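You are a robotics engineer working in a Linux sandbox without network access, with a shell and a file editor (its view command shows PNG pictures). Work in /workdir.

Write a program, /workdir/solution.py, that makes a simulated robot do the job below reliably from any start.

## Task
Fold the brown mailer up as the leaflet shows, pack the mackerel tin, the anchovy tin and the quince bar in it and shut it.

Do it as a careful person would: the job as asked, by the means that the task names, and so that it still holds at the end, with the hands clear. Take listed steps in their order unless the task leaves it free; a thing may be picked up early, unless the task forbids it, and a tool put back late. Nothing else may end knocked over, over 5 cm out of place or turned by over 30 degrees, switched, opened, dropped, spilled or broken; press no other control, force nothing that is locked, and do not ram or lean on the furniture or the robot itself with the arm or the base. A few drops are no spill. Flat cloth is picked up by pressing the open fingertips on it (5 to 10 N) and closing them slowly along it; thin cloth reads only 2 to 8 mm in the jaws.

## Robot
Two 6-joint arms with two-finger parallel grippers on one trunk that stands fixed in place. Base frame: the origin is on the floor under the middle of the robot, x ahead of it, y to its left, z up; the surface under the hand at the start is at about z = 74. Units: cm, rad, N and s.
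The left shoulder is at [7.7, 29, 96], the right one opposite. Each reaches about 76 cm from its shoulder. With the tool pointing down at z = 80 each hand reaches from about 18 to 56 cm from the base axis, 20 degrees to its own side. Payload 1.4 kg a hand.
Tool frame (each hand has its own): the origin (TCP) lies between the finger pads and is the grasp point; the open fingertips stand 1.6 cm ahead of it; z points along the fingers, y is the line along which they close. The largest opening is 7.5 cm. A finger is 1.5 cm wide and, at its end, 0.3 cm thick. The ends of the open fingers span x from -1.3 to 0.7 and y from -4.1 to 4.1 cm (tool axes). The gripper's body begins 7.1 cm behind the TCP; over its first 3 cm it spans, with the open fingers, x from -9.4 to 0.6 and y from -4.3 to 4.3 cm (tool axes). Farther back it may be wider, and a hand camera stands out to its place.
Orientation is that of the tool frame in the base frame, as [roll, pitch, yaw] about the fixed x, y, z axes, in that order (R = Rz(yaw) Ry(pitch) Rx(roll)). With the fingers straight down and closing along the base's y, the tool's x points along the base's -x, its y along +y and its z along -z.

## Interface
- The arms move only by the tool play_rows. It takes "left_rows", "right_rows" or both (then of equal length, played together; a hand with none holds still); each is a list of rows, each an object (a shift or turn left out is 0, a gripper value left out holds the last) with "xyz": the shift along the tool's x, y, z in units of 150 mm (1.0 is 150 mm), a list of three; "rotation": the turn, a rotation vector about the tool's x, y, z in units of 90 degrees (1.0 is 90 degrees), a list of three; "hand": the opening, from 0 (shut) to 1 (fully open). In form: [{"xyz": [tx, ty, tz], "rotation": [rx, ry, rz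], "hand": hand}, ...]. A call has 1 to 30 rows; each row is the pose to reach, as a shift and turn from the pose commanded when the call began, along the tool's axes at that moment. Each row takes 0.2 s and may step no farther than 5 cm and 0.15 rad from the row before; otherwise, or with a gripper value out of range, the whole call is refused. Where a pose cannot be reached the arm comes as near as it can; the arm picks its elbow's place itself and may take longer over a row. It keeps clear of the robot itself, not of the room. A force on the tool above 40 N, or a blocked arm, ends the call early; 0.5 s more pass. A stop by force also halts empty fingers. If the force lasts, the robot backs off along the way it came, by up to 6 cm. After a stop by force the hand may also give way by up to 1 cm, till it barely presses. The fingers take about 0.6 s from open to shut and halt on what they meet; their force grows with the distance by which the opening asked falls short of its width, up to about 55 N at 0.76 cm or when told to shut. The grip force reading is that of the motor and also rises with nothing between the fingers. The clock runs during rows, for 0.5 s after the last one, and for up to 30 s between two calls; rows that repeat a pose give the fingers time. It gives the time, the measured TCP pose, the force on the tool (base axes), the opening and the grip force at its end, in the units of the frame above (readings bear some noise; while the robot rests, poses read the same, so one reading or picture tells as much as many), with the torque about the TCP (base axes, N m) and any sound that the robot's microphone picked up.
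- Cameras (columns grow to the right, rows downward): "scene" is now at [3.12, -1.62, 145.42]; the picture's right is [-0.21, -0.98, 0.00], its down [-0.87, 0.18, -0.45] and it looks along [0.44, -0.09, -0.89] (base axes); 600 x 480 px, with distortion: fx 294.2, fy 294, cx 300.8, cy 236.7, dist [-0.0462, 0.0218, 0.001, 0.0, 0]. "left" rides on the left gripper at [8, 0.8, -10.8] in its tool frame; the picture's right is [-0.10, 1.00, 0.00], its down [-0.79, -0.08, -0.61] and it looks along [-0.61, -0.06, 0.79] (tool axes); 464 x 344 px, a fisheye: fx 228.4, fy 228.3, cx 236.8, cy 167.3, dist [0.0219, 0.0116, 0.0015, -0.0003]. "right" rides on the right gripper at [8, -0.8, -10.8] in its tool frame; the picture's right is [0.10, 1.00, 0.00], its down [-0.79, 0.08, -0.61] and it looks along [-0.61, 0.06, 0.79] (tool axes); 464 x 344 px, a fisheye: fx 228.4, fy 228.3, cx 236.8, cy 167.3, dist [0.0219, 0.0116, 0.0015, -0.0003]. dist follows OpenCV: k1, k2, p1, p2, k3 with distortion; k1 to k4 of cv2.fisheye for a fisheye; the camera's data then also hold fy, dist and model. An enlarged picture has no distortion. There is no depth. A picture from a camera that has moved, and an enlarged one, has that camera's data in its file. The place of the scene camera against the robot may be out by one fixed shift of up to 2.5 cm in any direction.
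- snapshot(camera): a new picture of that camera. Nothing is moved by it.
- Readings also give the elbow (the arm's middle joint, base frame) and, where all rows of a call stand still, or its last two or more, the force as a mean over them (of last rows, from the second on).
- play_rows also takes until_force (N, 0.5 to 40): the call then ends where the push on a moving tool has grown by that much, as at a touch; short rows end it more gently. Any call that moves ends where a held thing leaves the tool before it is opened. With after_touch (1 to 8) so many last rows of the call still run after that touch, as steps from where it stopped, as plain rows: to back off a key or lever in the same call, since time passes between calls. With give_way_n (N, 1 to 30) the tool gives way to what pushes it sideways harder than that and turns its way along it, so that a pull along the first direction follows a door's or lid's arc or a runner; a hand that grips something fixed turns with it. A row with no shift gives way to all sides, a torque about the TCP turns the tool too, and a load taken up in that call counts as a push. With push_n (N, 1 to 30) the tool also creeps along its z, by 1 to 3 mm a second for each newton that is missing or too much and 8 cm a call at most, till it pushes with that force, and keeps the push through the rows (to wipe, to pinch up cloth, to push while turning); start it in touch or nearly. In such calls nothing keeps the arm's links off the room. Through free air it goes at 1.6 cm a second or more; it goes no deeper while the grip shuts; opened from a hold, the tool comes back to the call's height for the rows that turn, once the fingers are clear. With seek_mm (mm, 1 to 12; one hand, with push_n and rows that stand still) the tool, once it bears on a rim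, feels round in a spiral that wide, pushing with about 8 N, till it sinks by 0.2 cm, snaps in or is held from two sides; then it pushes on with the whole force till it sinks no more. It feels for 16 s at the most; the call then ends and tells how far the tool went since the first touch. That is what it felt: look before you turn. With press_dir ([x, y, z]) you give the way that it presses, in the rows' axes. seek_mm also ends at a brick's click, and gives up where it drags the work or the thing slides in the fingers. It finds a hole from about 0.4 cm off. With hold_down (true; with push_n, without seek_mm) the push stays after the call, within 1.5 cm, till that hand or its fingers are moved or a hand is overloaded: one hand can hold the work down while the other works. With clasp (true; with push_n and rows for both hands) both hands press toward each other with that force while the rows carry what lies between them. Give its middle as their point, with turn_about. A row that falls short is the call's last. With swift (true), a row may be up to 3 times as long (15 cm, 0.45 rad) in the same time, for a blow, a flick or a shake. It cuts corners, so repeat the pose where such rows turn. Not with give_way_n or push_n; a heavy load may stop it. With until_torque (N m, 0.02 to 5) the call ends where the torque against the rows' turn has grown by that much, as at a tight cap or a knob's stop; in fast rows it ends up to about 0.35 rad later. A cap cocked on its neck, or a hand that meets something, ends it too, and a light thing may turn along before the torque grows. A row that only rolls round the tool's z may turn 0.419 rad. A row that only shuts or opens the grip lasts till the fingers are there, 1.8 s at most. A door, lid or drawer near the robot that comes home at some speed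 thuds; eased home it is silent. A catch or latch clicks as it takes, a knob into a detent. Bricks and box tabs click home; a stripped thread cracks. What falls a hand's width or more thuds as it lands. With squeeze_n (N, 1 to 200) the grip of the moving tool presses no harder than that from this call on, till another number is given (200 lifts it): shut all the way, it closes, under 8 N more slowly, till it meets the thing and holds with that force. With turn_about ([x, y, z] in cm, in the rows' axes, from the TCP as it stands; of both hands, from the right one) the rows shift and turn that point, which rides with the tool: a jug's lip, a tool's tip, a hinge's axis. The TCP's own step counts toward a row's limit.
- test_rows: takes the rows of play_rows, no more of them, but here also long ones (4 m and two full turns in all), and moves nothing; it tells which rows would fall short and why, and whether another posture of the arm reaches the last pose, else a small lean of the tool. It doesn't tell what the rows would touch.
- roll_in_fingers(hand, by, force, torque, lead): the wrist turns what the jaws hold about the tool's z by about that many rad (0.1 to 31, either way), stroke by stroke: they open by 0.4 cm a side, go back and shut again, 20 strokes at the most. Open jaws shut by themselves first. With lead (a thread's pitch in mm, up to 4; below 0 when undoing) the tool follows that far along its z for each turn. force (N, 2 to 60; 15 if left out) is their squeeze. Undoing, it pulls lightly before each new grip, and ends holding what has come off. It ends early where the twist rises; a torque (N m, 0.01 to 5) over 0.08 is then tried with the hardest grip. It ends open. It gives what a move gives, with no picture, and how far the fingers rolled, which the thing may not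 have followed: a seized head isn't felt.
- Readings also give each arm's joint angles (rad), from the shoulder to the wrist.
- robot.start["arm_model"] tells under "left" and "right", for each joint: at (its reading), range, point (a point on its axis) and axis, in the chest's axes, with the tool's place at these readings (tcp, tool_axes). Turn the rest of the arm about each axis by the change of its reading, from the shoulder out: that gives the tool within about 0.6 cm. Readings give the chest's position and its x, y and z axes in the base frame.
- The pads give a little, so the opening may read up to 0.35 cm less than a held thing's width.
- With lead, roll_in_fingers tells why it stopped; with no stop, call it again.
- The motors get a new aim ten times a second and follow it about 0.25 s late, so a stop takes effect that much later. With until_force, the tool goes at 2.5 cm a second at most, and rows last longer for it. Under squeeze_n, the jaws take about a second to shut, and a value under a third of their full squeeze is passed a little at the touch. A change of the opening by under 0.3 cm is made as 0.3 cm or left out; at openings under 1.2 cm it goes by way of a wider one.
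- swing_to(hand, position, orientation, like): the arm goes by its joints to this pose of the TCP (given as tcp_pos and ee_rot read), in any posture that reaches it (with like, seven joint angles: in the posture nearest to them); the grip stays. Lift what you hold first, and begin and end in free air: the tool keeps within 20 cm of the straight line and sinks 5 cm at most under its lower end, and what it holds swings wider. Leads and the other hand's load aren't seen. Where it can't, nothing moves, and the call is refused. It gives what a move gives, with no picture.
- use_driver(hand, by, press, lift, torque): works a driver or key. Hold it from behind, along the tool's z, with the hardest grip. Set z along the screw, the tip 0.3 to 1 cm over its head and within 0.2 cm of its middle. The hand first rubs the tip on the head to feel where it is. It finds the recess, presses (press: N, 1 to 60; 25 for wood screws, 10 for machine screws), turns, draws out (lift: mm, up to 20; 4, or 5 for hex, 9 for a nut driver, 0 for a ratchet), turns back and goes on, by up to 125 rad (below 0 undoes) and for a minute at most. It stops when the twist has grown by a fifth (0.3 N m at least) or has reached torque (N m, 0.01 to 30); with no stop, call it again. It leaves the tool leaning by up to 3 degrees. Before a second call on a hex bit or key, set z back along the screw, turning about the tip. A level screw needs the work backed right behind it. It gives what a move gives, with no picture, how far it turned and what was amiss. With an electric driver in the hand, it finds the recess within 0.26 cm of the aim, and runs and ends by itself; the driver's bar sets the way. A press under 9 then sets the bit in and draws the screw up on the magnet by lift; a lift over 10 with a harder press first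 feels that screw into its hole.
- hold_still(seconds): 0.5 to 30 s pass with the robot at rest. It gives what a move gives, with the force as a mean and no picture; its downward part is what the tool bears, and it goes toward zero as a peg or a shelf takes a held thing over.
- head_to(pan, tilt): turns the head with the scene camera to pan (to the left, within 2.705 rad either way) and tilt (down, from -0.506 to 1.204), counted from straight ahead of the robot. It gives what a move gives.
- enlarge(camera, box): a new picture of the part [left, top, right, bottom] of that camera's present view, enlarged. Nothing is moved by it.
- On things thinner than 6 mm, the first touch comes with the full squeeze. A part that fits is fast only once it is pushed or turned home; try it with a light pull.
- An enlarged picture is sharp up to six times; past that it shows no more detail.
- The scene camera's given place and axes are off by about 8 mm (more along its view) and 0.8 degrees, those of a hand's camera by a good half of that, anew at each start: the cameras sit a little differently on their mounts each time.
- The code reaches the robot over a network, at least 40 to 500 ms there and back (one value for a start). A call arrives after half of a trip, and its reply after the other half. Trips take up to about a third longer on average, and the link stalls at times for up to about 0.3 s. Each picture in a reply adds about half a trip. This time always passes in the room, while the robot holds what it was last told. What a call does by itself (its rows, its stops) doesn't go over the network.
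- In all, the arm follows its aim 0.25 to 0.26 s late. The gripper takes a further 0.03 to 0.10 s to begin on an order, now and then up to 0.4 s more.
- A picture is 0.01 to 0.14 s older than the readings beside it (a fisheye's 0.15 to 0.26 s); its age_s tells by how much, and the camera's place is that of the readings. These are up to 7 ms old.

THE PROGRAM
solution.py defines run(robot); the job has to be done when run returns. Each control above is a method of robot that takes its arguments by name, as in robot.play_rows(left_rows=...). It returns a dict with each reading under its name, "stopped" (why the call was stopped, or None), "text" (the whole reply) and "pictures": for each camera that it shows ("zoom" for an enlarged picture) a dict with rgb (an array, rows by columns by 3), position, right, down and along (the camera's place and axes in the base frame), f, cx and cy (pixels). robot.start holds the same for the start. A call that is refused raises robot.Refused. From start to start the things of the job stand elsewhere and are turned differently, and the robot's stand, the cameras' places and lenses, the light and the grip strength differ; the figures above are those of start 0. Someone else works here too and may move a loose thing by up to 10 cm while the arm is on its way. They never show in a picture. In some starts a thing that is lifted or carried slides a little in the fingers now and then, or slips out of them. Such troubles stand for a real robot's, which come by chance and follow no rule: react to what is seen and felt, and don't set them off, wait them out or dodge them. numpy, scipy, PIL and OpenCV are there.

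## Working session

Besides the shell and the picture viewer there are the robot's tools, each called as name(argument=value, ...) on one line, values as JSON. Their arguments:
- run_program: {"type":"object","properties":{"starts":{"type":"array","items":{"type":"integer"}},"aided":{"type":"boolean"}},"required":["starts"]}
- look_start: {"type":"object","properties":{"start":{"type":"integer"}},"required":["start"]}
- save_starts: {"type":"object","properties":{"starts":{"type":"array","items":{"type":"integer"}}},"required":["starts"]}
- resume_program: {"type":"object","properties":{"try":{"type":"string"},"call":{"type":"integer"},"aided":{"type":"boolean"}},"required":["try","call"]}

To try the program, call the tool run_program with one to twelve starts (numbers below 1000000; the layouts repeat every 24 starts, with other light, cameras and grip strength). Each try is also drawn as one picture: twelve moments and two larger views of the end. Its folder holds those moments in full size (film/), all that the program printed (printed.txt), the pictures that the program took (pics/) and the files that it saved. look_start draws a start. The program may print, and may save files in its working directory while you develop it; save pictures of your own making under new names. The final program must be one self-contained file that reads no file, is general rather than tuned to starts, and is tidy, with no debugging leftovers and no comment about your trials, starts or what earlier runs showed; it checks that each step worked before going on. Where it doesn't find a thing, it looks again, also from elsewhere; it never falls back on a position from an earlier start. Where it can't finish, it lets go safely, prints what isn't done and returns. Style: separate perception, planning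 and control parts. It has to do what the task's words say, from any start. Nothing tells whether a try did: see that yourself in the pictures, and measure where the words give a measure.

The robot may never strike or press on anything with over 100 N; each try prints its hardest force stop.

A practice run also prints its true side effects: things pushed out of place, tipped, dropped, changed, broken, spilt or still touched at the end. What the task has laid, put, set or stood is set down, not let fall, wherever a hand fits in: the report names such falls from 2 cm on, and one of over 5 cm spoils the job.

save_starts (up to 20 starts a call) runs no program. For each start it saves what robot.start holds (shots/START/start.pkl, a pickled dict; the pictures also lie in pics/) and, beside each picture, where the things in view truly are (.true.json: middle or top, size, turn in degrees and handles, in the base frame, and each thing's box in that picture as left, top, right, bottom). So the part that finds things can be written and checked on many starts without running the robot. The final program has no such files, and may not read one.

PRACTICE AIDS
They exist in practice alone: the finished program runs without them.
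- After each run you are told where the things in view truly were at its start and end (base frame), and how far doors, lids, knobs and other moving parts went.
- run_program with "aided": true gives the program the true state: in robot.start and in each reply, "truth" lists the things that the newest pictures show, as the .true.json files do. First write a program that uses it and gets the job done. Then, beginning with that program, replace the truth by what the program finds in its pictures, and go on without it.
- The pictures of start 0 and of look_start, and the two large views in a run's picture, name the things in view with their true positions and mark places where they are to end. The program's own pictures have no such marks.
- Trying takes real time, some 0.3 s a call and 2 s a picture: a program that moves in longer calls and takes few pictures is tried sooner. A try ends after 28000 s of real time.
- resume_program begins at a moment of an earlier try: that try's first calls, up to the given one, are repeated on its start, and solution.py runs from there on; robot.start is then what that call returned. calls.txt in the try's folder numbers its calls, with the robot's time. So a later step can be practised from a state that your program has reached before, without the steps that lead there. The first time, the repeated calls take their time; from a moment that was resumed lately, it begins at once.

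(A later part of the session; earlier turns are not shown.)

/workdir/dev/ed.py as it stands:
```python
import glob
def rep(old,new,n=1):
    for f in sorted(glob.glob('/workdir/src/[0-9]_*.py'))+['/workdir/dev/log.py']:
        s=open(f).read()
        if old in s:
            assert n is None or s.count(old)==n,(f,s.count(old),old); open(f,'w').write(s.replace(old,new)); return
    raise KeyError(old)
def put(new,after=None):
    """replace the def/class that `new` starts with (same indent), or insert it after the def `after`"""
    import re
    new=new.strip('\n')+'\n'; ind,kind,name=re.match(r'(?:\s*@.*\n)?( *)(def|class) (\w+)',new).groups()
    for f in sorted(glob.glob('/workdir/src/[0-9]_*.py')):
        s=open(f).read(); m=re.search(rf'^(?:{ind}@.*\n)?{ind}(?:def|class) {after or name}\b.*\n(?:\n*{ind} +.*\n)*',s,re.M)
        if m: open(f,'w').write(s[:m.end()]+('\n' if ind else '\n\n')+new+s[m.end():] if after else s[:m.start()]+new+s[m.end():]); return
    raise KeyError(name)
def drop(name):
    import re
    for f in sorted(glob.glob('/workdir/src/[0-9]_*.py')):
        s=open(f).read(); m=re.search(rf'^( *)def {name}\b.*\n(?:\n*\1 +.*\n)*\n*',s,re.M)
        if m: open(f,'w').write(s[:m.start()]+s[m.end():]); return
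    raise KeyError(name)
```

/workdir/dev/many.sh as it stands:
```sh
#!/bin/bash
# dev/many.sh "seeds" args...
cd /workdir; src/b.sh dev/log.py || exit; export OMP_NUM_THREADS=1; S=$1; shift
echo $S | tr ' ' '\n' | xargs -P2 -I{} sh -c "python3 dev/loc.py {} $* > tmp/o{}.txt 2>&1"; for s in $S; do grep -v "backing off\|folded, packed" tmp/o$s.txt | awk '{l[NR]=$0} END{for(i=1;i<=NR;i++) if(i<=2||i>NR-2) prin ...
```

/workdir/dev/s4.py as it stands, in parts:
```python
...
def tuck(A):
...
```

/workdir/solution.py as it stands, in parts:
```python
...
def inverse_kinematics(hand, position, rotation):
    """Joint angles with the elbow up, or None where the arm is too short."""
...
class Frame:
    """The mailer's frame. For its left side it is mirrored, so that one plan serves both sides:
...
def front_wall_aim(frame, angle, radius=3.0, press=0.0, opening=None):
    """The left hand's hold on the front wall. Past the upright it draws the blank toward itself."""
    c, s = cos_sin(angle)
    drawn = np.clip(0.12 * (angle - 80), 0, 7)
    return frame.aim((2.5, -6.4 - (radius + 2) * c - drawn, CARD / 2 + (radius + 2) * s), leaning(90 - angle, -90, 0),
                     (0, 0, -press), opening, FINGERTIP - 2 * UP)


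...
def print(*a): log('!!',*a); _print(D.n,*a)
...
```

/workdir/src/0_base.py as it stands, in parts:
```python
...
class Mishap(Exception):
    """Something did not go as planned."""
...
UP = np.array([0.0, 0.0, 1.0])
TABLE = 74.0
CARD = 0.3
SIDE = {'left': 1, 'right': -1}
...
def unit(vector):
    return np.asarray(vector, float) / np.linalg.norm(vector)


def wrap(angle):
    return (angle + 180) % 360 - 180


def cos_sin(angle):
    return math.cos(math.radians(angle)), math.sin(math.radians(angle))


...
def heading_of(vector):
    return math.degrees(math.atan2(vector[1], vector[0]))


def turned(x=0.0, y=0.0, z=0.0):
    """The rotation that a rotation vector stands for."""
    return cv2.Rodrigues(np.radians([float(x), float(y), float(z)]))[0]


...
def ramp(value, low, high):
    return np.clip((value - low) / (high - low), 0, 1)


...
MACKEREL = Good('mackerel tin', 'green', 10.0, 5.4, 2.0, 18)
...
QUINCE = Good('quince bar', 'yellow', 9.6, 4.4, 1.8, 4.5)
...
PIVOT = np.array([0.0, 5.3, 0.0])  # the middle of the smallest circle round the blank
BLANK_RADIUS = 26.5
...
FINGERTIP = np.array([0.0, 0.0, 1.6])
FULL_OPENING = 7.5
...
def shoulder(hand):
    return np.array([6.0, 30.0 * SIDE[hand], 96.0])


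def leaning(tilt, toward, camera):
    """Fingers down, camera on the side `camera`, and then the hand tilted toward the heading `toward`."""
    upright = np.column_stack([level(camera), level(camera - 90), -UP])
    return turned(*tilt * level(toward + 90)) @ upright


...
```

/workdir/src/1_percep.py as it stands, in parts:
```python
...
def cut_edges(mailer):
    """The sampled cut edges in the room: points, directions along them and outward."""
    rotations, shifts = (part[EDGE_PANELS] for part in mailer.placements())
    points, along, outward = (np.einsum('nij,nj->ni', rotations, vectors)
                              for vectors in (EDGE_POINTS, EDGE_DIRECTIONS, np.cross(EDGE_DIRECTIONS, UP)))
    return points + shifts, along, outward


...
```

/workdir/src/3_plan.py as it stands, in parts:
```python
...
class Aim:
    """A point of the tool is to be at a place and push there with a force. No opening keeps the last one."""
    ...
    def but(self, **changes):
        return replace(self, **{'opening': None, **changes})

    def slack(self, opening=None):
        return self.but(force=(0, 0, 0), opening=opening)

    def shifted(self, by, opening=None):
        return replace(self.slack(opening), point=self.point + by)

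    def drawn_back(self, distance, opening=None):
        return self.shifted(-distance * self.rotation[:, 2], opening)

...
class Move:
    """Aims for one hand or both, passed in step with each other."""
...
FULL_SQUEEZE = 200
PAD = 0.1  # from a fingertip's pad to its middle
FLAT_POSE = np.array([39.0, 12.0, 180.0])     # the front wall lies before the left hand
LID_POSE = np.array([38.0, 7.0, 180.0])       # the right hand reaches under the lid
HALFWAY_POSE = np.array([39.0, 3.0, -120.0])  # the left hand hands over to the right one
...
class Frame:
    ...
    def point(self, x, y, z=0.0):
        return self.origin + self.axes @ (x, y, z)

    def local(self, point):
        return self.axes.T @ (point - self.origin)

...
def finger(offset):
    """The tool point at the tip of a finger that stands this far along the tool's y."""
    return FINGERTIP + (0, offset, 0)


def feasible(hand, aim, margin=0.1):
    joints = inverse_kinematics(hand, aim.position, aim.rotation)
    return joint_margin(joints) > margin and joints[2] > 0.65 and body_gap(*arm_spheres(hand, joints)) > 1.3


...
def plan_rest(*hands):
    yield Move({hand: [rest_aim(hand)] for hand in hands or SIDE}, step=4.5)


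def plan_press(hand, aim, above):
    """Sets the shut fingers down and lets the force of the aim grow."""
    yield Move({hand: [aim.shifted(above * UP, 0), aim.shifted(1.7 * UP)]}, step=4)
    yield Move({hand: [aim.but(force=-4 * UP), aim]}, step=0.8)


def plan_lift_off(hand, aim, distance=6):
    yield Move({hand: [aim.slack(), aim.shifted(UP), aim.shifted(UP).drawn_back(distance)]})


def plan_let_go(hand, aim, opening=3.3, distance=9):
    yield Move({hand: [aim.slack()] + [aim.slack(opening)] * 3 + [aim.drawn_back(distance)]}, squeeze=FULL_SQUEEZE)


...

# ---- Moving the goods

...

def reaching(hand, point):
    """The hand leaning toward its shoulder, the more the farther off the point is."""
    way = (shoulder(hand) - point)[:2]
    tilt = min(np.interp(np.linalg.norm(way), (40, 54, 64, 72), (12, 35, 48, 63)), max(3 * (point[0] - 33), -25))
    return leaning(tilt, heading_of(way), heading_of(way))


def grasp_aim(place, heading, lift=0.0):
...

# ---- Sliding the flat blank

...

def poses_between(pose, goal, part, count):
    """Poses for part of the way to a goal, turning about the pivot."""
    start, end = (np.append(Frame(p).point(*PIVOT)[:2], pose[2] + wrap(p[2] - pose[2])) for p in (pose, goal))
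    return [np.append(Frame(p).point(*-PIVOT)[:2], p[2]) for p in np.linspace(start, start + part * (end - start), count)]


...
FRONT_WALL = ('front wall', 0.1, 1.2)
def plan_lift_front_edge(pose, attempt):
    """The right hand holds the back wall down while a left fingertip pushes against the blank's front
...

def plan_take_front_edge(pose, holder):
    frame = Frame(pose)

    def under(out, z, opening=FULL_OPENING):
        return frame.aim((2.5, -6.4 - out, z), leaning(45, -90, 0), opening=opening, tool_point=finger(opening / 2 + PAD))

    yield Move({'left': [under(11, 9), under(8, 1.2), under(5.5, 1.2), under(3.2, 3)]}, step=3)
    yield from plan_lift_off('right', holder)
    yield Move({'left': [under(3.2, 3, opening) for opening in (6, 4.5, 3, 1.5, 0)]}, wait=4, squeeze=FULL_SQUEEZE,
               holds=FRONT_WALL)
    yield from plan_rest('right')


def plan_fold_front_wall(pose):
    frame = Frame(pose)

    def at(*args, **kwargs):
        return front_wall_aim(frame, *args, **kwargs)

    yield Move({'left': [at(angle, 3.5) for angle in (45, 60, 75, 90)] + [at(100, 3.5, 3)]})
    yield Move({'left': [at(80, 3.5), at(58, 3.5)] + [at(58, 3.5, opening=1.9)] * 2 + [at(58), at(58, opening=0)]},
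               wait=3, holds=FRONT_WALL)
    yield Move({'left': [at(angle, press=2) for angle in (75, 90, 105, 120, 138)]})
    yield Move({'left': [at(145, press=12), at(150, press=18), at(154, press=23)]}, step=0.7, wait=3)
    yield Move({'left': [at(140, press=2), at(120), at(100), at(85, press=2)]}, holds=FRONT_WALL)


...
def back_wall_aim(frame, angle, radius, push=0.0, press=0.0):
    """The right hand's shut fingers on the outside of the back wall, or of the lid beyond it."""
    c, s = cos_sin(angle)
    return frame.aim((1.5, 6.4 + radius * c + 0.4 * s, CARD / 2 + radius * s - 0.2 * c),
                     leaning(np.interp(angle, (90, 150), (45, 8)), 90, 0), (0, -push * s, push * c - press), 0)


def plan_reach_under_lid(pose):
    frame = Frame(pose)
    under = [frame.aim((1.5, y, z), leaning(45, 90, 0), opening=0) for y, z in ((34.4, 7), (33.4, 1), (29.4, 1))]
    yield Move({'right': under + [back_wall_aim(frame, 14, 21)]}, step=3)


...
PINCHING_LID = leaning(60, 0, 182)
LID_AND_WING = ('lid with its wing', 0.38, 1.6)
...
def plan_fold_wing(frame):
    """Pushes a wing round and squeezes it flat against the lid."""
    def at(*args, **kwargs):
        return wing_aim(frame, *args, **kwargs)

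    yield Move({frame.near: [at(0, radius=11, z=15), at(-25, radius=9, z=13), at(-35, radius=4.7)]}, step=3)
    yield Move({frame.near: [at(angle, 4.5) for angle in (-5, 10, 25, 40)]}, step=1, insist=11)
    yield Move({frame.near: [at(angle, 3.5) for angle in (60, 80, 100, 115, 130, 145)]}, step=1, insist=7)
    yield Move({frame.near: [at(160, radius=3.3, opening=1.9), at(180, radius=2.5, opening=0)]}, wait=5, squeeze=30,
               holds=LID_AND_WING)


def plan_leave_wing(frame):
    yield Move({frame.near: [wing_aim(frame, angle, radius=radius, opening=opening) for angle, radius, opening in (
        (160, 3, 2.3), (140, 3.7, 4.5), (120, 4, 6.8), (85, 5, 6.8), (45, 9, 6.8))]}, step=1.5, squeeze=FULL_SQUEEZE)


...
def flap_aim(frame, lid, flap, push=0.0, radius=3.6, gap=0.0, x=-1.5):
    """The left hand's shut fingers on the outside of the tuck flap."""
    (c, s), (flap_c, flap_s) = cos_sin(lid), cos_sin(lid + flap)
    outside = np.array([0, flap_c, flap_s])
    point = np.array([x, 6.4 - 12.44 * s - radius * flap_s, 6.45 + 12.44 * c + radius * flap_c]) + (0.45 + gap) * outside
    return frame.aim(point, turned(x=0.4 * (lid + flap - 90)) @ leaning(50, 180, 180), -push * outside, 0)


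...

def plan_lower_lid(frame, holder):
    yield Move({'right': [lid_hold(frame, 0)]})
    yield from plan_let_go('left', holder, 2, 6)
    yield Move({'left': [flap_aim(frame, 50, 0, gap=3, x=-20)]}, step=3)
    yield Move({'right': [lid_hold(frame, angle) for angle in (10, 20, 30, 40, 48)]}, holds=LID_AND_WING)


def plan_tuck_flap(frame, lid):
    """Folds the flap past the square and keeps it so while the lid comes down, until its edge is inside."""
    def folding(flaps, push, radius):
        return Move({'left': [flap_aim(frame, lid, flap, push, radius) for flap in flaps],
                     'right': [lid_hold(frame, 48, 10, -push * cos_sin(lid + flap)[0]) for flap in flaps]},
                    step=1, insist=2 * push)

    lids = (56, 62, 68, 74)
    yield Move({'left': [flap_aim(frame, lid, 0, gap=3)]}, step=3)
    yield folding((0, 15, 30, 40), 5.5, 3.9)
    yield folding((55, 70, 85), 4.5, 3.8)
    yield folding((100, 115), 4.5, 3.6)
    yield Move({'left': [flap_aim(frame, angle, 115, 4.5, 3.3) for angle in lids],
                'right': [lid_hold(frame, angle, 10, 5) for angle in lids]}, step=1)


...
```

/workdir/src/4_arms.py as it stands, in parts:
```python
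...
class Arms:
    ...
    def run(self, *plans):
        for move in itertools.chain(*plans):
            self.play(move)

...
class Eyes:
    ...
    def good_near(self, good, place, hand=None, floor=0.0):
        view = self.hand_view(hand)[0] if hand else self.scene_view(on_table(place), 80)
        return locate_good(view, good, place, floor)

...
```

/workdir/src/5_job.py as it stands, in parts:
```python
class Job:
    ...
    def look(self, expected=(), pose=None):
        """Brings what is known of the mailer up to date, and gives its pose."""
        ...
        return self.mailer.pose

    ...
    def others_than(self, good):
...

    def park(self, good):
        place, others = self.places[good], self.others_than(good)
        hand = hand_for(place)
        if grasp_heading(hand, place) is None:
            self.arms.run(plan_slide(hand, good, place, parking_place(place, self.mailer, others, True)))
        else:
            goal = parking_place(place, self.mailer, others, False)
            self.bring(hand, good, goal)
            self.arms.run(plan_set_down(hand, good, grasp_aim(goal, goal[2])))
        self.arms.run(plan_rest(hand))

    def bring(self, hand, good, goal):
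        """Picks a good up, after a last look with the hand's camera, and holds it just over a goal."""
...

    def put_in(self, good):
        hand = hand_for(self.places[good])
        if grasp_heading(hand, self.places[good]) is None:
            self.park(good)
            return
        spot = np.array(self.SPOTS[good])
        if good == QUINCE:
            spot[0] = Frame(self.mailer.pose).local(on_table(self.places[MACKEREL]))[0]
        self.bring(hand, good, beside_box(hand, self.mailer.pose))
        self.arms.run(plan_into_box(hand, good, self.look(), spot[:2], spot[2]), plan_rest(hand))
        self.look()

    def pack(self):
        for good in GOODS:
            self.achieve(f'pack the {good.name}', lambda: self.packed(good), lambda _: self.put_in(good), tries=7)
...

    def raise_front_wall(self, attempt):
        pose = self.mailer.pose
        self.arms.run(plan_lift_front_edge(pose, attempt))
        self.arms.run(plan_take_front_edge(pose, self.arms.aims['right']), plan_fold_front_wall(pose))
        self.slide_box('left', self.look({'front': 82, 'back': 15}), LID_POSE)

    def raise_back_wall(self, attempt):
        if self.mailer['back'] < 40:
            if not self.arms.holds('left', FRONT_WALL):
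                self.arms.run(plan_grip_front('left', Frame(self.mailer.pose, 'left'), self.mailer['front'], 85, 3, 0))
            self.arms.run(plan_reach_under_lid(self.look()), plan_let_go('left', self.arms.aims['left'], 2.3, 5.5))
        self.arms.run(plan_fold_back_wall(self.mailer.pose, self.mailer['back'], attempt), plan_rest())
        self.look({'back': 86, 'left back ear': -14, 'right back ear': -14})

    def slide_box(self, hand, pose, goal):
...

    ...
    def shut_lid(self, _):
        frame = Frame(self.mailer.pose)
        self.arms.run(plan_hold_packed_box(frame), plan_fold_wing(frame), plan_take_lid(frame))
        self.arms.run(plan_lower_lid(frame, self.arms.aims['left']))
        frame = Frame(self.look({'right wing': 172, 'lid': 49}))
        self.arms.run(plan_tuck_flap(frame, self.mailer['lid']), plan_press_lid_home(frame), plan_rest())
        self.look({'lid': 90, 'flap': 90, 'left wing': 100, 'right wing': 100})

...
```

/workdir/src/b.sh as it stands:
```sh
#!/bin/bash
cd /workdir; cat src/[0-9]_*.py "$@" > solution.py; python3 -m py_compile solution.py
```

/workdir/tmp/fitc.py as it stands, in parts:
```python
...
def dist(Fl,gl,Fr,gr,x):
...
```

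```bash
cd /workdir; dev/lg 083_start4 133 140;  dev/lg 083_start4 154 158; echo; dev/lg 083_start5 176 184; echo; dev/lg 083_start9 68 75; dev/lg 083_start9 96 112 | grep -v good; dev/lg 083_start9 171 173
```

```text
133 take_front_edge0 box 38.9,11.5,-178 z1.4 t-13 B=13 |l 2.5,-10.5,2.4 d-0.0,-0.8,-0.6
134 take_front_edge1 |r 2.5,11.5,6.2
135 take_front_edge2 box 38.8,8.7,-178 z1.0 t-9 F=16 B=10 |l 2.5,-11.7,4.1 d0.2,0.8,1.1 w0.44
136 take_front_edge3 |r 13.6,49.8,19.9
137 fold_front_wall0 box 39.1,8.5,-177 F=74 |l 2.4,-8.4,7.3 d-0.0,2.6,1.7 w0.4
138 fold_front_wall1 box 39.1,8.2,-178 F=43 |l 2.3,-11.9,5.3 d-0.2,0.6,0.9 w0.32
   stop stopped in row 10 (left hand): the held thing left the tool; the commanded pose is now the
139 fold_front_wall2 box 39.1,7.0,-178 F=30 |l 2.4,-14.4,2.2
!! Trying to raise the front wall: stopped in row 10 (left hand): the held thing left the tool; the commanded pose is now the measured one.
154 take_front_edge2 box 39.0,7.4,-178 z0.5 t-5 F=40 B=9 |l 2.6,-9.0,3.3 w0.24
155 take_front_edge3 |r 13.7,49.1,19.9
156 fold_front_wall0 box 39.2,8.1,-177 F=96 |l 2.7,-6.0,5.5 d0.1,0.8,-0.0 w0.24
157 fold_front_wall1 box 39.2,7.4,-178 z0.5 t-5 F=53 |l 2.4,-8.7,4.7 w0.2
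158 fold_front_wall2 box 39.2,12.7,-176 F=135 |l 2.6,-3.5,3.5 w0.2
158 fold_front_wall3 |l 2.6,-3.5,3.5 w0.2
!! Trying to raise the front wall: the left hand cannot reach [36.3 16.  76.6].

176 lift_front_edge5 box 39.6,10.0,-176 z4.5 t-45 F=13 B=44 |l 2.9,-8.8,14.4 d0.4,-2.2,-1.0
177 lift_front_edge6 box 39.8,11.7,-177 z1.3 t-12 F=-0 B=12 |l 3.1,-6.4,16.9 d0.2,-0.1,-0.6 |r 2.9,10.0,0.0 d0.3,0.6,-0.3
178 take_front_edge0 box 39.8,11.6,-177 z1.8 t-17 B=16 |l 3.0,-10.1,2.6
179 take_front_edge1 |r 2.5,11.7,6.3
180 take_front_edge2 box 39.8,10.1,-177 z1.4 t-12 F=19 |l 2.9,-10.2,4.2 d0.0,1.0,1.2 w0.66
181 take_front_edge3 |r 15.4,51.3,19.6
182 fold_front_wall0 box 40.0,11.3,-176 F=87 |l 2.8,-7.6,5.6 d-0.1,0.8,-0.0 w0.63
183 fold_front_wall1 box 39.8,11.3,-177 z0.5 t-5 F=53 |l 2.8,-9.5,4.7 w0.2
184 fold_front_wall2 box 39.5,16.8,-175 F=135 |l 2.8,-4.2,3.5 w0.2
184 fold_front_wall3 |l 2.8,-4.2,3.5 w0.2
!! Trying to raise the front wall: the left hand cannot reach [36.4 20.5 76.3].

68 approach0 box 51.2,-0.8,128 m:74.0,9.0,1.0,-155 a:46.6,27.8,0.9,113 q:52.6,-44.1,0.9,29 |l 29.1,-14.7,9.6
   good a left err -0.1,-0.4,3.0
70 grasp0 |l 25.4,-13.5,0.3
71 grasp1 |l 25.2,-13.7,0.4 w6.03
72 grasp2 |l 25.2,-13.6,0.4 w4.63
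73 grasp3 a:46.0,27.7,2.0,114 |l 25.5,-13.2,1.5 d0.4,0.5,-0.8 w4.63
   stop stopped in row 8 (left hand): the held thing left the tool; the commanded pose is now the
75 carry0 a:47.3,32.3,0.9,134 |l 35.4,-23.7,2.7
!! Trying to lay the blank ready: the left fingers stand 0.0 cm apart, which does not fit the anchovy tin.
96 set_down2 |l 36.2,-22.3,9.2 d0.0,0.3,-0.9 w5.49
106 slide0 |l -6.6,-23.5,4.3
107 slide1 |l -6.6,-23.6,2.4
108 slide2 |l 24.7,-15.2,0.1 d1.3,1.4,-1.9
109 slide3 |l 23.8,-16.3,8.3 d0.3,0.3,-0.7
171 slide0 |l -6.3,-23.3,4.1
172 slide1 |l -6.5,-23.5,2.3
   stop stopped in row 7 (left hand): the force on the tool passed its limit at 40 N (the readings
173 slide2 |l -2.6,-22.8,1.0
!! Trying to lay the blank ready: stopped in row 7 (left hand): the force on the tool passed its limit at 40 N (the readings are from after the stop); the commanded 
```

```bash
cd /workdir
sed -n '/^def fetch/,/^def pick/p' dev/s4.py; sed -n 3,6p dev/s1.py; grep -c "^1\?[0-9]* slide_blank2" runs/083*/log.txt; grep -h -A1 " slide[12] " runs/083_start{23,4,5}/log.txt | grep " slide[12]" | cut -c1-120; cat > tmp/t.py <<'E'
import sys; sys.path[:0]=['/workdir']
from solution import *
for pose in ((39,12,180),(39.8,11.3,-176),(39,7.4,-178),(39,12,175),(42,12,180),(42,16,180),(39,16,180),(42,14,172)):
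    print(pose,[inverse_kinematics('left',a.position,a.rotation)[2:].round(2) for a in (front_wall_aim(Frame(pose),k) for k in (45,154))])
E
python3 tmp/t.py; grep -v "Trying" tmp/all.txt | cut -c1-90 | grep -c Stopped; grep Stopped tmp/all.txt | cut -c1-50 | tr '\n' ';'; grep Trying tmp/all.txt | cut -d' ' -f5- | cut -c1-60 | sort | uniq -c
```

```text
def fetch(A,h,name):
    p=np.array([*A.T[name]['centre'][:2],74+GOODS[name][2]]); d=np.array([6,30*SIDE[h],p[2]])-p; far=np.linalg.norm(d); d/=far
    hd=math.degrees(math.atan2(d[1],d[0])); R=lean(np.interp(far,[52,58,66,72],[20,30,48,62]),hd,hd)
    A.move(**{h:[Aim(p+8*UP,R,g=0),Aim(p+1.5*UP,R)]},step=4,turn=.14); A.move(**{h:Aim(p,R,-5*UP)},step=1)
    A.move(**{h:Aim(p+d*(far-45),R,3*d-5*UP)},step=1.5); lift_off(A,h); home(A,h); snap(A); print('fetched',A.T[name]['centre'],A.T[name]['yaw'])
def pick(A,name):
def reaching(h,p,least=12):
    """Orientation that leans toward the hand's shoulder as far as needed to reach p."""
    d=np.array([6,30*SIDE[h]])-p[:2]; hd=math.degrees(math.atan2(d[1],d[0]))
    return lean(float(np.clip((np.hypot(*d)-40)*2.2+least,least,42)),hd,hd)
runs/083_start23/log.txt:2
runs/083_start4/log.txt:3
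runs/083_start5/log.txt:5
runs/083_start9/log.txt:3
269 slide1 |l -33.1,22.8,2.3 d-0.1,-0.7,0.3 
270 slide2 m:51.2,26.9,1.0,89 |l -26.3,10.6,2.1 d-0.2,0.5,0.1 
0 (39, 12, 180) [array([ 1.95,  0.56,  0.79, -0.14]), array([1.15, 1.56, 2.41, 1.  ])]
0 (39.8, 11.3, -176) [array([ 2.02,  0.44,  0.79, -0.02]), array([1.  , 1.67, 2.36, 1.06])]
0 (39, 7.4, -178) [array([2.06, 0.34, 0.79, 0.1 ]), array([0.8 , 1.81, 2.32, 1.1 ])]
0 (39, 12, 175) [array([ 1.83,  0.7 ,  0.8 , -0.24]), array([1.21, 1.47, 2.47, 0.92])]
0 (42, 12, 180) [array([ 1.8 ,  0.63,  0.79, -0.13]), array([0.91, 1.66, 2.44, 0.96])]
0 (42, 16, 180) [array([ 1.73,  0.77,  0.8 , -0.27]), array([1.15, 1.47, 2.49, 0.87])]
0 (39, 16, 180) [array([ 1.88,  0.7 ,  0.81, -0.29]), array([1.35, 1.39, 2.47, 0.91])]
0 (42, 14, 172) [array([ 1.55,  0.92,  0.82, -0.36]), array([1.17, 1.37, 2.55, 0.76])]
15
0 134 Stopped: could not lay the blank ready. Not ;1 140 Stopped: could not raise the back wall. Not ;3 128 Stopped: could not lay the blank ready. Not ;6 325 Stopped: could not shut the lid. Not done: s;8 282 Stopped: could not lock the right wall. Not ;10 88 Stopped: could not raise the back wall. Not ;11 300 Stopped: could not lock the right wall. Not;12 128 Stopped: could not lay the blank ready. Not;14 282 Stopped: could not lock the right wall. Not;16 244 Stopped: could not lock the right wall. Not;18 134 Stopped: could not lay the blank ready. Not;19 301 Stopped: could not shut the lid. Not done: ;20 301 Stopped: could not lock the right wall. Not;22 306 Stopped: could not lock the right wall. Not;23 250 Stopped: could not lock the right wall. Not;      4 fold the left wing: the left fingers stand 0 cm apart, which
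      2 fold the left wing: the right fingers stand 0 cm apart, whic
      1 raise the back wall: the right hand cannot reach [34.5 18.2 
      1 raise the back wall: the right hand cannot reach [35.2 17.7 
      1 raise the back wall: the right hand cannot reach [35.9 13.5 
      1 raise the back wall: the right hand cannot reach [36.5 13.3 
      1 raise the back wall: the right hand cannot reach [36.6 13.8 
      3 shut the lid: the right fingers stand 0 cm apart, which does
```

```bash
cd /workdir; dev/lg 083_start23 160 245 130 | grep -v "lift_off\|grip_front[02]\|fold_ear0\|press0\|lock_side[02]" | sed 's/ [maq]:[^ ]*//g'; for s in 0 3; do dev/lg $s 30 42 130 | grep -v "[03] |"; done
```

```text
160 fold_front_wall0 box 40.4,12.2,176 z0.2 t-2 F=87 |l 2.5,-6.7,5.4 d0.1,0.7,-0.1 w0.6
161 fold_front_wall1 box 40.4,11.6,175 z0.3 t-3 F=55 |l 2.5,-9.3,4.9 w0.21
162 fold_front_wall2 box 40.9,18.0,177 F=135 |l 2.5,-3.1,3.8 w0.21
163 fold_front_wall3 F=151 B=11 lfe=-33 rfe=-33 |l 2.5,-2.1,2.3 d0.0,0.7,-0.0 w0.23
164 fold_front_wall4 box 41.1,12.9,177 F=87 B=16 lfe=-15 rfe=-15 |l 2.3,-6.8,5.1 d-0.7,-0.5,-0.0 w0.21
166 slide_box0 box 38.1,6.9,179 |l 2.4,-6.9,5.1 d-0.8,-0.4,-0.2 w0.21
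== raise the back wall (call 167, 248s)
169 reach_under_lid0 B=20 |r 1.3,27.3,4.6 d-0.2,0.5,-0.4
171 fold_back_wall0 |l 1.2,-2.5,2.6 d-0.3,-0.0,0.6
172 fold_back_wall1 |l 1.6,-2.9,0.2
173 fold_back_wall2 F=63 lfe=-9 rfe=-9 |l 1.5,-3.3,0.1 d-0.0,-0.8,-0.2
174 fold_back_wall3 B=73 Ld=10 |r 1.3,9.5,15.6 d-0.2,0.1,0.7
175 fold_back_wall4 B=135 Ld=-9 |r 1.4,2.0,4.5 d-0.1,-0.8,0.8
176 fold_back_wall5 F=68 B=138 Ld=-0 lbe=-4 rbe=-4 |l 1.5,-20.9,8.1
177 fold_back_wall6 B=149 lbe=-28 rbe=-28 |r 1.5,1.1,3.2 d-0.0,-0.4,1.5
178 fold_back_wall7 B=85 lbe=-14 rbe=-14 |r 1.5,18.2,7.6
== turn the box (call 180, 283s)
182 grip_front1 |l 2.9,-7.9,3.5 w0.23
184 slide_box0 box 39.1,2.7,-121 B=75 |l 2.9,-6.8,3.8 w0.23
189 grip_front1 |r 3.1,-6.7,3.9 d-0.3,-0.1,0.6 w0.23
191 slide_box0 box 39.0,0.5,-91 B=72 |r 3.2,-6.5,3.9 d-0.7,0.1,0.3 w0.23
192 let_go0 F=81 |r 4.2,-7.3,11.8 d0.3,-0.0,-0.7 w3.33
== fold the left ears in (call 194, 316s)
196 press1 |r 5.2,-2.2,0.3 d0.7,-0.7,0.0
198 fold_ear1 B=66 lbe=172 rbe=-11 |l -5.9,6.9,3.3 d-0.1,0.5,0.7
199 fold_ear2 lbe=90 |l -13.9,1.1,7.4 d0.0,-0.3,-0.6
201 fold_ear1 F=70 lfe=172 |l -6.4,-6.3,2.4 d-0.5,-0.4,-0.2
202 fold_ear2 lfe=90 |l -14.0,-1.4,7.4 d-0.0,-0.4,-0.6
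== fold the right ears in (call 206, 352s)
208 press1 |l -5.2,-2.2,0.4 d-0.7,-0.7,0.1
210 fold_ear1 B=62 rbe=168 |r 6.2,7.0,3.3 d0.2,0.7,0.7
211 fold_ear2 rbe=87 |r 13.9,1.0,7.4 d-0.0,-0.3,-0.6
213 fold_ear1 F=65 rfe=172 |r 6.1,-6.6,2.6
214 fold_ear2 F=68 rfe=90 |r 13.9,-2.2,7.5 d0.0,-0.3,-0.5
== lock the right wall (call 218, 387s)
220 grip_front1 |l -3.2,-7.6,3.4 w0.23
222 right_wall0 |r 10.7,2.9,8.7 w6.34
223 right_wall1 |r 10.9,2.7,6.7 w6.32
224 right_wall2 B=92 rbe=90 |r 10.9,0.5,5.5 w2.86
225 right_wall3 B=86 rbe=87 |r 10.6,1.3,10.0 w4.45
228 reach_under_side0 |r 27.3,-1.3,11.1
229 reach_under_side1 box 39.2,0.6,-90 z1.8 t-8 F=84 B=83 lo=4 |l -3.6,-6.2,5.9 w0.23
230 reach_under_side2 |r 20.6,-1.3,0.6 d0.2,-0.3,-0.6
231 reach_under_side3 box 39.3,0.8,-90 F=89 lo=1 ro=9 rt=5 ri=5 |l -3.4,-6.4,3.5 w0.23
233 roll_side0 ro=86 |r 10.7,-1.2,10.0
234 roll_side1 rbe=90 ro=90 rt=22 ri=13 |r 8.1,-1.7,10.2 d-0.8,-0.7,0.6 w1.51 |l -3.1,-6.6,3.6 w0.23
235 roll_side2 rt=63 ri=34 |r 5.2,-1.6,6.4 d0.3,-0.6,-0.3 w6.63 |l -3.5,-6.4,3.5 w0.23
236 roll_side3 rt=89 ri=64 |r 10.3,-1.4,2.0 w3.3
237 roll_side4 rt=70 ri=104 |r 10.2,-1.4,1.6 w1.38
   heard click, click
239 lock_side1 B=86 rt=80 ri=100 |r 10.3,-2.1,0.7 d0.3,-1.1,-0.3 w0.88
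== lock the left wall (call 244, 454s)
34 slide1 |l -12.7,-23.7,1.9
35 slide2 a:37.2,29.2,0.9,-176 |l -26.7,-37.2,1.1 d-0.2,-0.9,-0.7
40 slide1 |l -13.5,-24.5,1.9
41 slide2 a:37.2,30.0,0.9,-176 |l -26.8,-37.2,1.1 d-0.2,-0.9,-0.7
34 slide1 |l -7.2,45.5,1.9
35 slide2 a:37.3,39.8,0.9,167 |l -5.4,56.9,1.1 d-0.3,0.7,-0.7
40 slide1 |l -7.1,46.5,1.9
41 slide2 a:37.5,40.8,0.9,167 |l -5.3,56.9,1.1 d-0.3,0.7,-0.7
```

```bash
cd /workdir; PYTHONPATH=dev python3 - <<'E'
from ed import *
s=open('src/3_plan.py').read()
a=s.index("# ---- Moving the goods"); b=s.index("# ---- Sliding the flat blank")
s=s[:a]+'''# ---- Moving the goods. A place is x, y and yaw; a grip is x, y, the camera's side and the lean toward it.

PACKING_LEAN = 25
LEANS = (PACKING_LEAN, 12, 0, 38, -12)
GRASP_HEIGHT = 0.35


def on_table(place, height=0.0):
    return np.array([place[0], place[1], TABLE + height])


def hand_for(place):
    return 'left' if place[1] > 0 else 'right'


def reach_to(place):
    return math.dist(place[:2], shoulder(hand_for(place))[:2])


def homeward(hand, place):
    return heading_of(shoulder(hand) - on_table(place))


def grasp_aim(grip, lift=0.0):
    return Aim(on_table(grip, GRASP_HEIGHT + lift), leaning(grip[3], grip[2], grip[2]))


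def width_of(good):
    return good.name, good.width - 0.5, good.width + 0.3


def grip_on(hand, place, leans=LEANS):
    """A grip across a good at this place; None if the hand cannot take it there."""
    headings = sorted((place[2], place[2] + 180), key=lambda heading: abs(wrap(heading - homeward(hand, place))))
    for heading, lean in itertools.product(headings, leans):
        grip = np.array([*place[:2], heading, lean])
        if all(feasible(hand, grasp_aim(grip, lift).drawn_back(back)) for lift, back in ((0, 0), (4, 0), (0, 5), (0, 10))):
            return grip
    return None


def out_of_the_way(place):
    """Whether a good lies outside the room that the blank and the hands sweep."""
    pivot = Frame(FLAT_POSE).point(*PIVOT)
    nearest = pivot[0], np.clip(place[1], pivot[1] - 10, pivot[1])
    return math.dist(place[:2], nearest) > BLANK_RADIUS + 7 and abs(place[1]) > 27


def clearance(place, mailer, others):
    """How far a good's middle would be from the mailer and from the rim of other goods."""
    card = np.linalg.norm(cut_edges(mailer)[0][:, :2] - place[:2], axis=1).min()
    middle = math.dist(place[:2], mailer.pose[:2]) - 10
    return min([card, middle] + [math.dist(place[:2], other[:2]) - 5 for other in others])


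def parking_place(place, mailer, others, lean=None):
    """A free place out of the way, within easy reach, for a good that is gripped with a lean or else slid."""
    hand, sliding = hand_for(place), lean is None

    def merit(spot):
        way = np.linspace(place[:2], spot[:2], 9)[2 if sliding else 8:]
        room = [min(clearance(point, mailer, others), 7.5) for point in way]
        return 10 * room[-1] + 6 * min(room) - math.dist(place[:2], spot[:2]) + 25 * out_of_the_way(spot * (1, 0.94, 1))

    spots = [np.array([x, y * SIDE[hand], homeward(hand, (x, y * SIDE[hand]))])
             for x in range(39, 58 if sliding else 52, 3) for y in range(21 if sliding else 39, 52, 3)]
    return max((spot for spot in spots if math.dist(spot[:2], place[:2]) > 4
                and grip_on(hand, spot, [PACKING_LEAN if sliding else lean]) is not None), key=merit)


def sliding_aim(hand, good, place):
    """Shut fingers on a good's top, the camera to one side so that the hand can lean far back."""
    toward = homeward(hand, place)
    rotation = leaning(np.interp(reach_to(place), (36, 54, 64, 72, 76), (0, 25, 42, 58, 68)), toward, toward - 90 * SIDE[hand])
    return Aim(on_table(place, good.height), rotation, -min(good.squeeze - 0.5, 7) * UP)


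def plan_slide(hand, good, place, goal):
    """Draws a good over the table with a fingertip on its top."""
    yield from plan_press(hand, sliding_aim(hand, good, place), 4)
    way = unit(on_table(goal) - on_table(place))
    aims = [sliding_aim(hand, good, point) for point in np.linspace(on_table(place), on_table(goal) + way, 5)]
    yield Move({hand: [aim.but(force=aim.force + 2.5 * way) for aim in aims]}, step=1.5)
    yield Move({hand: [aims[-1].slack(), aims[-1].shifted(7 * UP)]})


def plan_approach(hand, grip):
    yield Move({hand: [grasp_aim(grip).drawn_back(10, FULL_OPENING)]}, step=4.5)


def plan_grasp(hand, good, grip):
    aim = grasp_aim(grip)
    yield Move({hand: [aim.shifted(3.5 * UP, FULL_OPENING)] * 2 + [aim.but(force=-2 * UP)]}, step=1)
    yield Move({hand: [aim.but(opening=good.width + 1.2)]}, squeeze=good.squeeze)
    yield Move({hand: [aim.but(opening=0)]}, wait=18, holds=width_of(good))


def plan_carry(hand, good, grip, goal, others):
    """Carries a good low over the table, turning it the way that the wrist can go."""
    way = np.linspace(grip[:2], goal[:2], 8)
    rolls = np.linspace(*(wrap(end[2] - homeward(hand, end)) for end in (grip, goal)), 8)
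    lift = 4 if any(np.linalg.norm(way - other[:2], axis=1).min() < 12 for other in others) else 2
    yield Move({hand: [grasp_aim(grip, lift)]}, step=1, holds=width_of(good))
    yield Move({hand: [grasp_aim((*at, homeward(hand, at) + roll, grip[3]), lift) for at, roll in zip(way, rolls)]},
               step=2.5, holds=width_of(good))


def plan_set_down(hand, good, aim):
    yield Move({hand: [aim.shifted(UP), aim.but(force=-3 * UP)]}, step=1)
    yield Move({hand: [aim.slack(good.width + 0.9)] * 4 + [aim.shifted(3 * UP)]}, squeeze=FULL_SQUEEZE)
    yield Move({hand: [aim.shifted(7 * UP).drawn_back(3)]})


def beside_box(hand, pose):
    """The grip with which a good waits before it is lifted over the side wall."""
    return np.array([*Frame(pose, hand).point(17.5, -0.5)[:2], pose[2] - 90, PACKING_LEAN])


def plan_into_box(hand, good, pose, spot):
    """Lifts a good over the side wall and sets it down with the grip at `spot` of the box."""
    def at(short, lift):
        return grasp_aim((*Frame(pose).point(spot[0], spot[1] - short)[:2], pose[2] - 90, PACKING_LEAN), lift)

    yield Move({hand: [grasp_aim(beside_box(hand, pose), 8), at(0.9, 8)]}, step=3, holds=width_of(good))
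    yield Move({hand: [at(0.5, 5)]}, step=1)
    yield from plan_set_down(hand, good, at(0, spot[2]))


'''+s[b:]
open('src/3_plan.py','w').write(s)
rep('''def poses_between(''','''def reaching(hand, point):
    """The hand leaning toward its shoulder, the more the farther off the point is."""
    far = math.dist(shoulder(hand)[:2], point[:2])
    return leaning(min(np.interp(far, (40, 54, 64), (12, 35, 45)), 3 * (point[0] - 31)), *2 * [homeward(hand, point)])


def poses_between(''')
put('''
    def park(self, good):
        place, others = self.places[good], self.others_than(good)
        hand = hand_for(place)
        if grip_on(hand, place) is None:
            self.arms.run(plan_slide(hand, good, place, parking_place(place, self.mailer, others)))
        else:
            grip = self.pick_up(hand, good, LEANS)
            goal = np.append(parking_place(place, self.mailer, others, grip[3]), grip[3])
            self.arms.run(plan_carry(hand, good, grip, goal, others), plan_set_down(hand, good, grasp_aim(goal)))
        self.arms.run(plan_rest(hand))
''')
drop('bring')
put('''
    def pick_up(self, hand, good, leans):
        """Grasps a good, after a last look with the hand's camera, and gives the grip."""
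        place = self.places[good]
        for _ in range(3):
            grip = None if place is None else grip_on(hand, place, leans)
            if grip is None:
                break
            self.arms.run(plan_approach(hand, grip))
            place = self.eyes.good_near(good, grip, hand)
            if place is not None and math.dist(place[:2], grip[:2]) < 2 and abs(wrap(2 * (place[2] - grip[2]))) < 24:
                grip[:3] = *place[:2], grip[2] + wrap(2 * (place[2] - grip[2])) / 2
                self.arms.run(plan_grasp(hand, good, grip))
                return grip
        raise Mishap(f'the {good.name} is no longer where it was seen')
''',after='park')
put('''
    def put_in(self, good):
        hand = hand_for(self.places[good])
        if grip_on(hand, self.places[good], [PACKING_LEAN]) is None:
            self.park(good)
            return
        spot = np.array(self.SPOTS[good])
        if good == QUINCE:
            spot[0] = Frame(self.mailer.pose).local(on_table(self.places[MACKEREL]))[0]
        grip = self.pick_up(hand, good, [PACKING_LEAN])
        self.arms.run(plan_carry(hand, good, grip, beside_box(hand, self.mailer.pose), self.others_than(good)))
        self.arms.run(plan_into_box(hand, good, self.look(), spot), plan_rest(hand))
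        self.look()
''')
rep("LID_POSE = ","PRESSING_POSE = np.array([38.5, 20.0, 173.0])  # the left wrist can press that wall right over\nLID_POSE = ")
put('''
def front_wall_aim(pose, angle, radius=3.0, press=0.0, opening=None):
    """The left hand's hold on the front wall, pushing with the middle of its pads."""
    c, s = cos_sin(angle)
    return Frame(pose).aim((2.5, -6.4 - (radius + 2) * c, CARD / 2 + (radius + 2) * s), leaning(90 - angle, -90, 0),
                           (0, 0, -press), opening, FINGERTIP - 2 * UP)
''')
put('''
def plan_take_front_edge(pose, holder):
    """Pinches the raised front edge and bends the wall upright."""
    def under(out, z, opening=FULL_OPENING):
        return Frame(pose).aim((2.5, -6.4 - out, z), leaning(45, -90, 0), (0, 0, 0), opening, finger(opening / 2 + PAD))

    yield Move({'left': [under(11, 9), under(8, 1.2), under(5.5, 1.2), under(3.2, 3)]}, step=3)
    yield Move({'left': [under(2.8, 3.2, opening) for opening in (6, 4.5, 3, 1.5, 0)]}, wait=4, squeeze=FULL_SQUEEZE,
               holds=FRONT_WALL)
    yield from plan_lift_off('right', holder)
    yield from plan_rest('right')
    yield Move({'left': [front_wall_aim(pose, angle, 3.5, press) for angle, press in (
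        (45, 0), (60, 0), (75, 0), (90, 0), (100, 3), (80, 0), (58, 0))]}, holds=FRONT_WALL)
''')
put('''
def plan_fold_front_wall(pose):
    """Grips the wall deeper and presses it over until its ears bend back."""
    def at(angle, press=2.0):
        drawn = ramp(angle, 70, 130) * np.append(PRESSING_POSE[:2] - pose[:2], wrap(PRESSING_POSE[2] - pose[2]))
        return front_wall_aim(pose + drawn, angle, press=press)

    yield Move({'left': [front_wall_aim(pose, 56, radius, 0, opening) for radius, opening in (
        (3.8, 1.9), (3.8, 1.9), (2.8, 1.9), (2.8, 0))]}, wait=3, holds=FRONT_WALL)
    yield Move({'left': [at(angle) for angle in (70, 85, 100, 115, 130, 138)]})
    yield Move({'left': [at(145, 12), at(150, 18), at(154, 23)]}, step=0.7, wait=3)
    yield Move({'left': [at(140), at(120, 0), at(100, 0), at(85)]}, holds=FRONT_WALL)
''')
put('''
    def raise_front_wall(self, attempt):
        pose = self.mailer.pose
        self.arms.run(plan_lift_front_edge(pose, attempt))
        self.arms.run(plan_take_front_edge(pose, self.arms.aims['right']))
        self.arms.run(plan_fold_front_wall(self.look({'front': 55, 'back': 15})))
        self.slide_box('left', self.look({'front': 85}), LID_POSE)
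''')
put('''
def plan_hold_base(pose, tilt):
    yield from plan_press('left', base_finger(Frame(pose), press=20, tilt=tilt), 8.2)
    yield Move({'left': [base_finger(Frame(pose), press=20)]}, step=3)
''',after='plan_reach_under_lid')
put('''
def base_finger(frame, y=-2.1, z=CARD, press=0, tilt=35):
    """The left hand's shut fingers on the base, leaning out of the way of the back wall."""
    return frame.aim((1.5, y, z), leaning(tilt, -90, 0), (0, 0, -press))
''',after='plan_reach_under_lid')
put('''
def plan_fold_back_wall(pose, angle, attempt, holder):
    frame = Frame(pose)

    def at(*args):
        return back_wall_aim(frame, *args)

    if angle < 40:
        yield Move({'right': [at(a, 21, 0.5) for a in range(25, 80, 10)] + [at(80, 15, 1)]}, step=3)
    else:
        yield Move({'right': [at(angle - 25, 16), at(angle - 15, 11)]}, step=4)
    yield Move({'right': [at(85, 9, 2), at(90, 5.2, 3), at(105, 5.2, 4), at(120, 5.2, 4), at(135, 5.2, 5), at(138, 5.2, 5, 5)]})
    yield Move({'left': [holder.slack()] + [base_finger(frame, y, z) for y, z in ((-3, 1.5), (-6.5, 7.5), (-21, 8))]}, step=3)
    yield Move({'right': [at(145, 5.2, 4, 10), at(155, 5.2, 4, 12), at(165, 5.2, 4, 16 + 3 * attempt)]}, step=0.6, wait=3)
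    yield Move({'right': [at(150, 5.2, 3), at(135, 5.2, 2), at(120, 5.2, 1), at(100, 5.2), at(80, 5.2), at(35, 14)]}, step=1.5)
''')
rep('''        self.arms.run(plan_fold_back_wall(self.mailer.pose, self.mailer['back'], attempt), plan_rest())''',
'''        self.arms.run(plan_hold_base(self.mailer.pose, 5 if angle < 40 else 25))
        self.arms.run(plan_fold_back_wall(self.look({'front': 65}), angle, attempt, self.arms.aims['left']), plan_rest())''')
rep("        if self.mailer['back'] < 40:\n","        angle = self.mailer['back']\n        if angle < 40:\n")
put('''
def lid_hold(frame, angle, press=8.0, brace=0.0, opening=None, x=6.2, through=0.0):
    """The right hand's hold on the lid. It presses `through` the place that far from the hinge."""
    c, s = cos_sin(angle)
    return frame.aim((x, 6.4 - through * s, 6.45 + through * c), turned(x=angle) @ PINCHING_LID, (0, -brace, -press),
                     opening, FINGERTIP - (7.9 - through) * PINCHING_LID.T @ UP)
''')
put('''
def plan_lower_lid(frame, holder):
    """Bends the lid down until the finger under it rests on the side wall."""
    yield Move({'right': [lid_hold(frame, 0)]})
    yield from plan_let_go('left', holder, 2, 6)
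    yield Move({'left': [flap_aim(frame, 60, 0, gap=3, x=-20)]}, step=3)
    yield Move({'right': [lid_hold(frame, angle, 7) for angle in range(10, 71, 10)] + [lid_hold(frame, 77, 8, through=6)]},
               holds=LID_AND_WING)
''')
put('''
def plan_crease_flap(frame, lid):
    """Bends the flap down in front of the box, and raises the lid until the flap's edge clears the wall."""
    yield Move({'left': [flap_aim(frame, lid, 0, radius=4.2, gap=3)]}, step=3)
    yield Move({'left': [flap_aim(frame, lid, flap, 6, 4.2) for flap in (0, 15, 30)]}, step=1, insist=14)
    yield Move({'left': [flap_aim(frame, lid, flap, 5, 4.2) for flap in (45, 62)]}, step=1, insist=11)
    yield Move({'left': [flap_aim(frame, lid, 40, radius=4.2), flap_aim(frame, lid, 10, radius=4.2, gap=1)]})
    yield Move({'right': [lid_hold(frame, angle, 5) for angle in (65, 50)],
                'left': [flap_aim(frame, angle, 10, radius=4.2, gap=1.5) for angle in (65, 50)]}, holds=LID_AND_WING)
''',after='plan_lower_lid')
put('''
def plan_tuck_flap(frame, lid):
    """Folds the flap past the square and keeps it so while the lid comes down, until its edge is inside."""
    flaps, lids = (35, 55, 70, 85, 100, 115), (56, 62, 68, 74)
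    yield Move({'left': [flap_aim(frame, lid + 2, flap, flap / 25, 4) for flap in flaps],
                'right': [lid_hold(frame, 50, 7, flap / 25) for flap in flaps]}, step=1, insist=9)
    yield Move({'left': [flap_aim(frame, angle, 115, 4.5, 3.3) for angle in lids],
                'right': [lid_hold(frame, angle, 8, 5) for angle in lids]}, step=1)
''')
rep('''        frame = Frame(self.look({'right wing': 172, 'lid': 49}))
''','''        frame = Frame(self.look({'right wing': 172, 'lid': 77}))
        self.arms.run(plan_crease_flap(frame, self.mailer['lid']))
        frame = Frame(self.look({'lid': 52, 'flap': 33}))
''')
rep("opening=0)]}, wait=5, squeeze=30,","opening=0)]}, wait=15, squeeze=30,")
rep("(45, 9, 6.8))]}, step=1.5,","(45, 9, 6.8))]}, step=0.8,")
E
dev/many.sh "0 1 3 5 9 10"; sed -n '/== shut the lid/,/lid_home7/p' tmp/L5.txt | grep "lid3\|flap\|home[037]" | sed 's/ [maq]:[^ ]*//g' | cut -c1-170
```

```text
0 208 Trying to fold the left wing: the left fingers stand 0 cm apart, which does not fit the lid with its wing.
0 235 Trying to shut the lid: the right fingers stand 0 cm apart, which does not fit the lid with its wing.
0 267 Stopped: could not shut the lid. Not done: shutting the lid.
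0 502s worst 30 box 41.6,-0.2,-77 Ld=0 Tk=-0 lw=93 rw=11 
1 507s worst 28 box 41.8,-0.0,-81 F=85 rw=94 
3 134 Stopped: could not lay the blank ready. Not done: laying out the work, folding the mailer, packing the goods, shutting the lid.
3 221s worst 20 box 39.9,11.8,-173 F=-0 B=-0 Ld=-0 Tk=-0 lfe=0 lbe=0 lw=0 lo=0 lt=-0 li=0 rfe=0 rbe=0 rw=0 ro=0 rt=-0 ri=-0 
5 482s worst 29 box 42.6,1.5,-86 F=85 lw=95 rw=98 
Traceback (most recent call last):
  File "/workdir/dev/loc.py", line 10, in <module>
ValueError: math domain error
10 443s worst 29 box 41.2,1.2,-83 F=85 rw=95 
244 lower_lid3 Ld=78 |r 7.5,0.7,7.5 d0.8,0.7,-0.3 w0.31   
246 crease_flap0 |l -1.8,-9.7,13.5   
247 crease_flap1 Ld=81 Tk=26 |l -2.8,-11.0,7.3 d-1.3,-0.7,-1.2   
248 crease_flap2 Tk=57 lw=97 |l -2.8,-9.7,5.3 d-1.3,-0.5,-1.1   
249 crease_flap3 Tk=30 |l -1.7,-10.4,10.3 d-0.2,-0.2,-0.6   
250 crease_flap4 box 42.2,0.5,-82 Ld=51 |r 7.6,6.3,6.0 d1.1,0.3,-0.4 w0.31 |l -1.0,-6.4,18.4   
252 tuck_flap0 B=85 Ld=58 Tk=113 |l -1.2,-4.4,10.6 d0.2,0.8,1.6 |r 7.6,6.9,5.8 d1.7,0.4,-0.6 w0.33   
253 tuck_flap1 box 42.7,1.3,-85 B=89 Ld=75 Tk=106 |l -1.2,-5.9,6.3 d-0.6,0.2,-0.2 |r 6.9,6.7,6.0 d0.8,0.3,-0.5 w0.32   
254 press_lid_home0 F=85 Tk=95 |l -2.1,-4.1,12.3 |r 6.8,6.8,6.0 d0.6,0.3,-0.4 w0.31   
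257 press_lid_home3 rw=99 |r 15.0,7.1,5.8 d0.0,-0.4,-0.7 w1.47 |l -3.0,3.9,7.7   
261 press_lid_home7 |r 9.6,-3.4,12.1   
```

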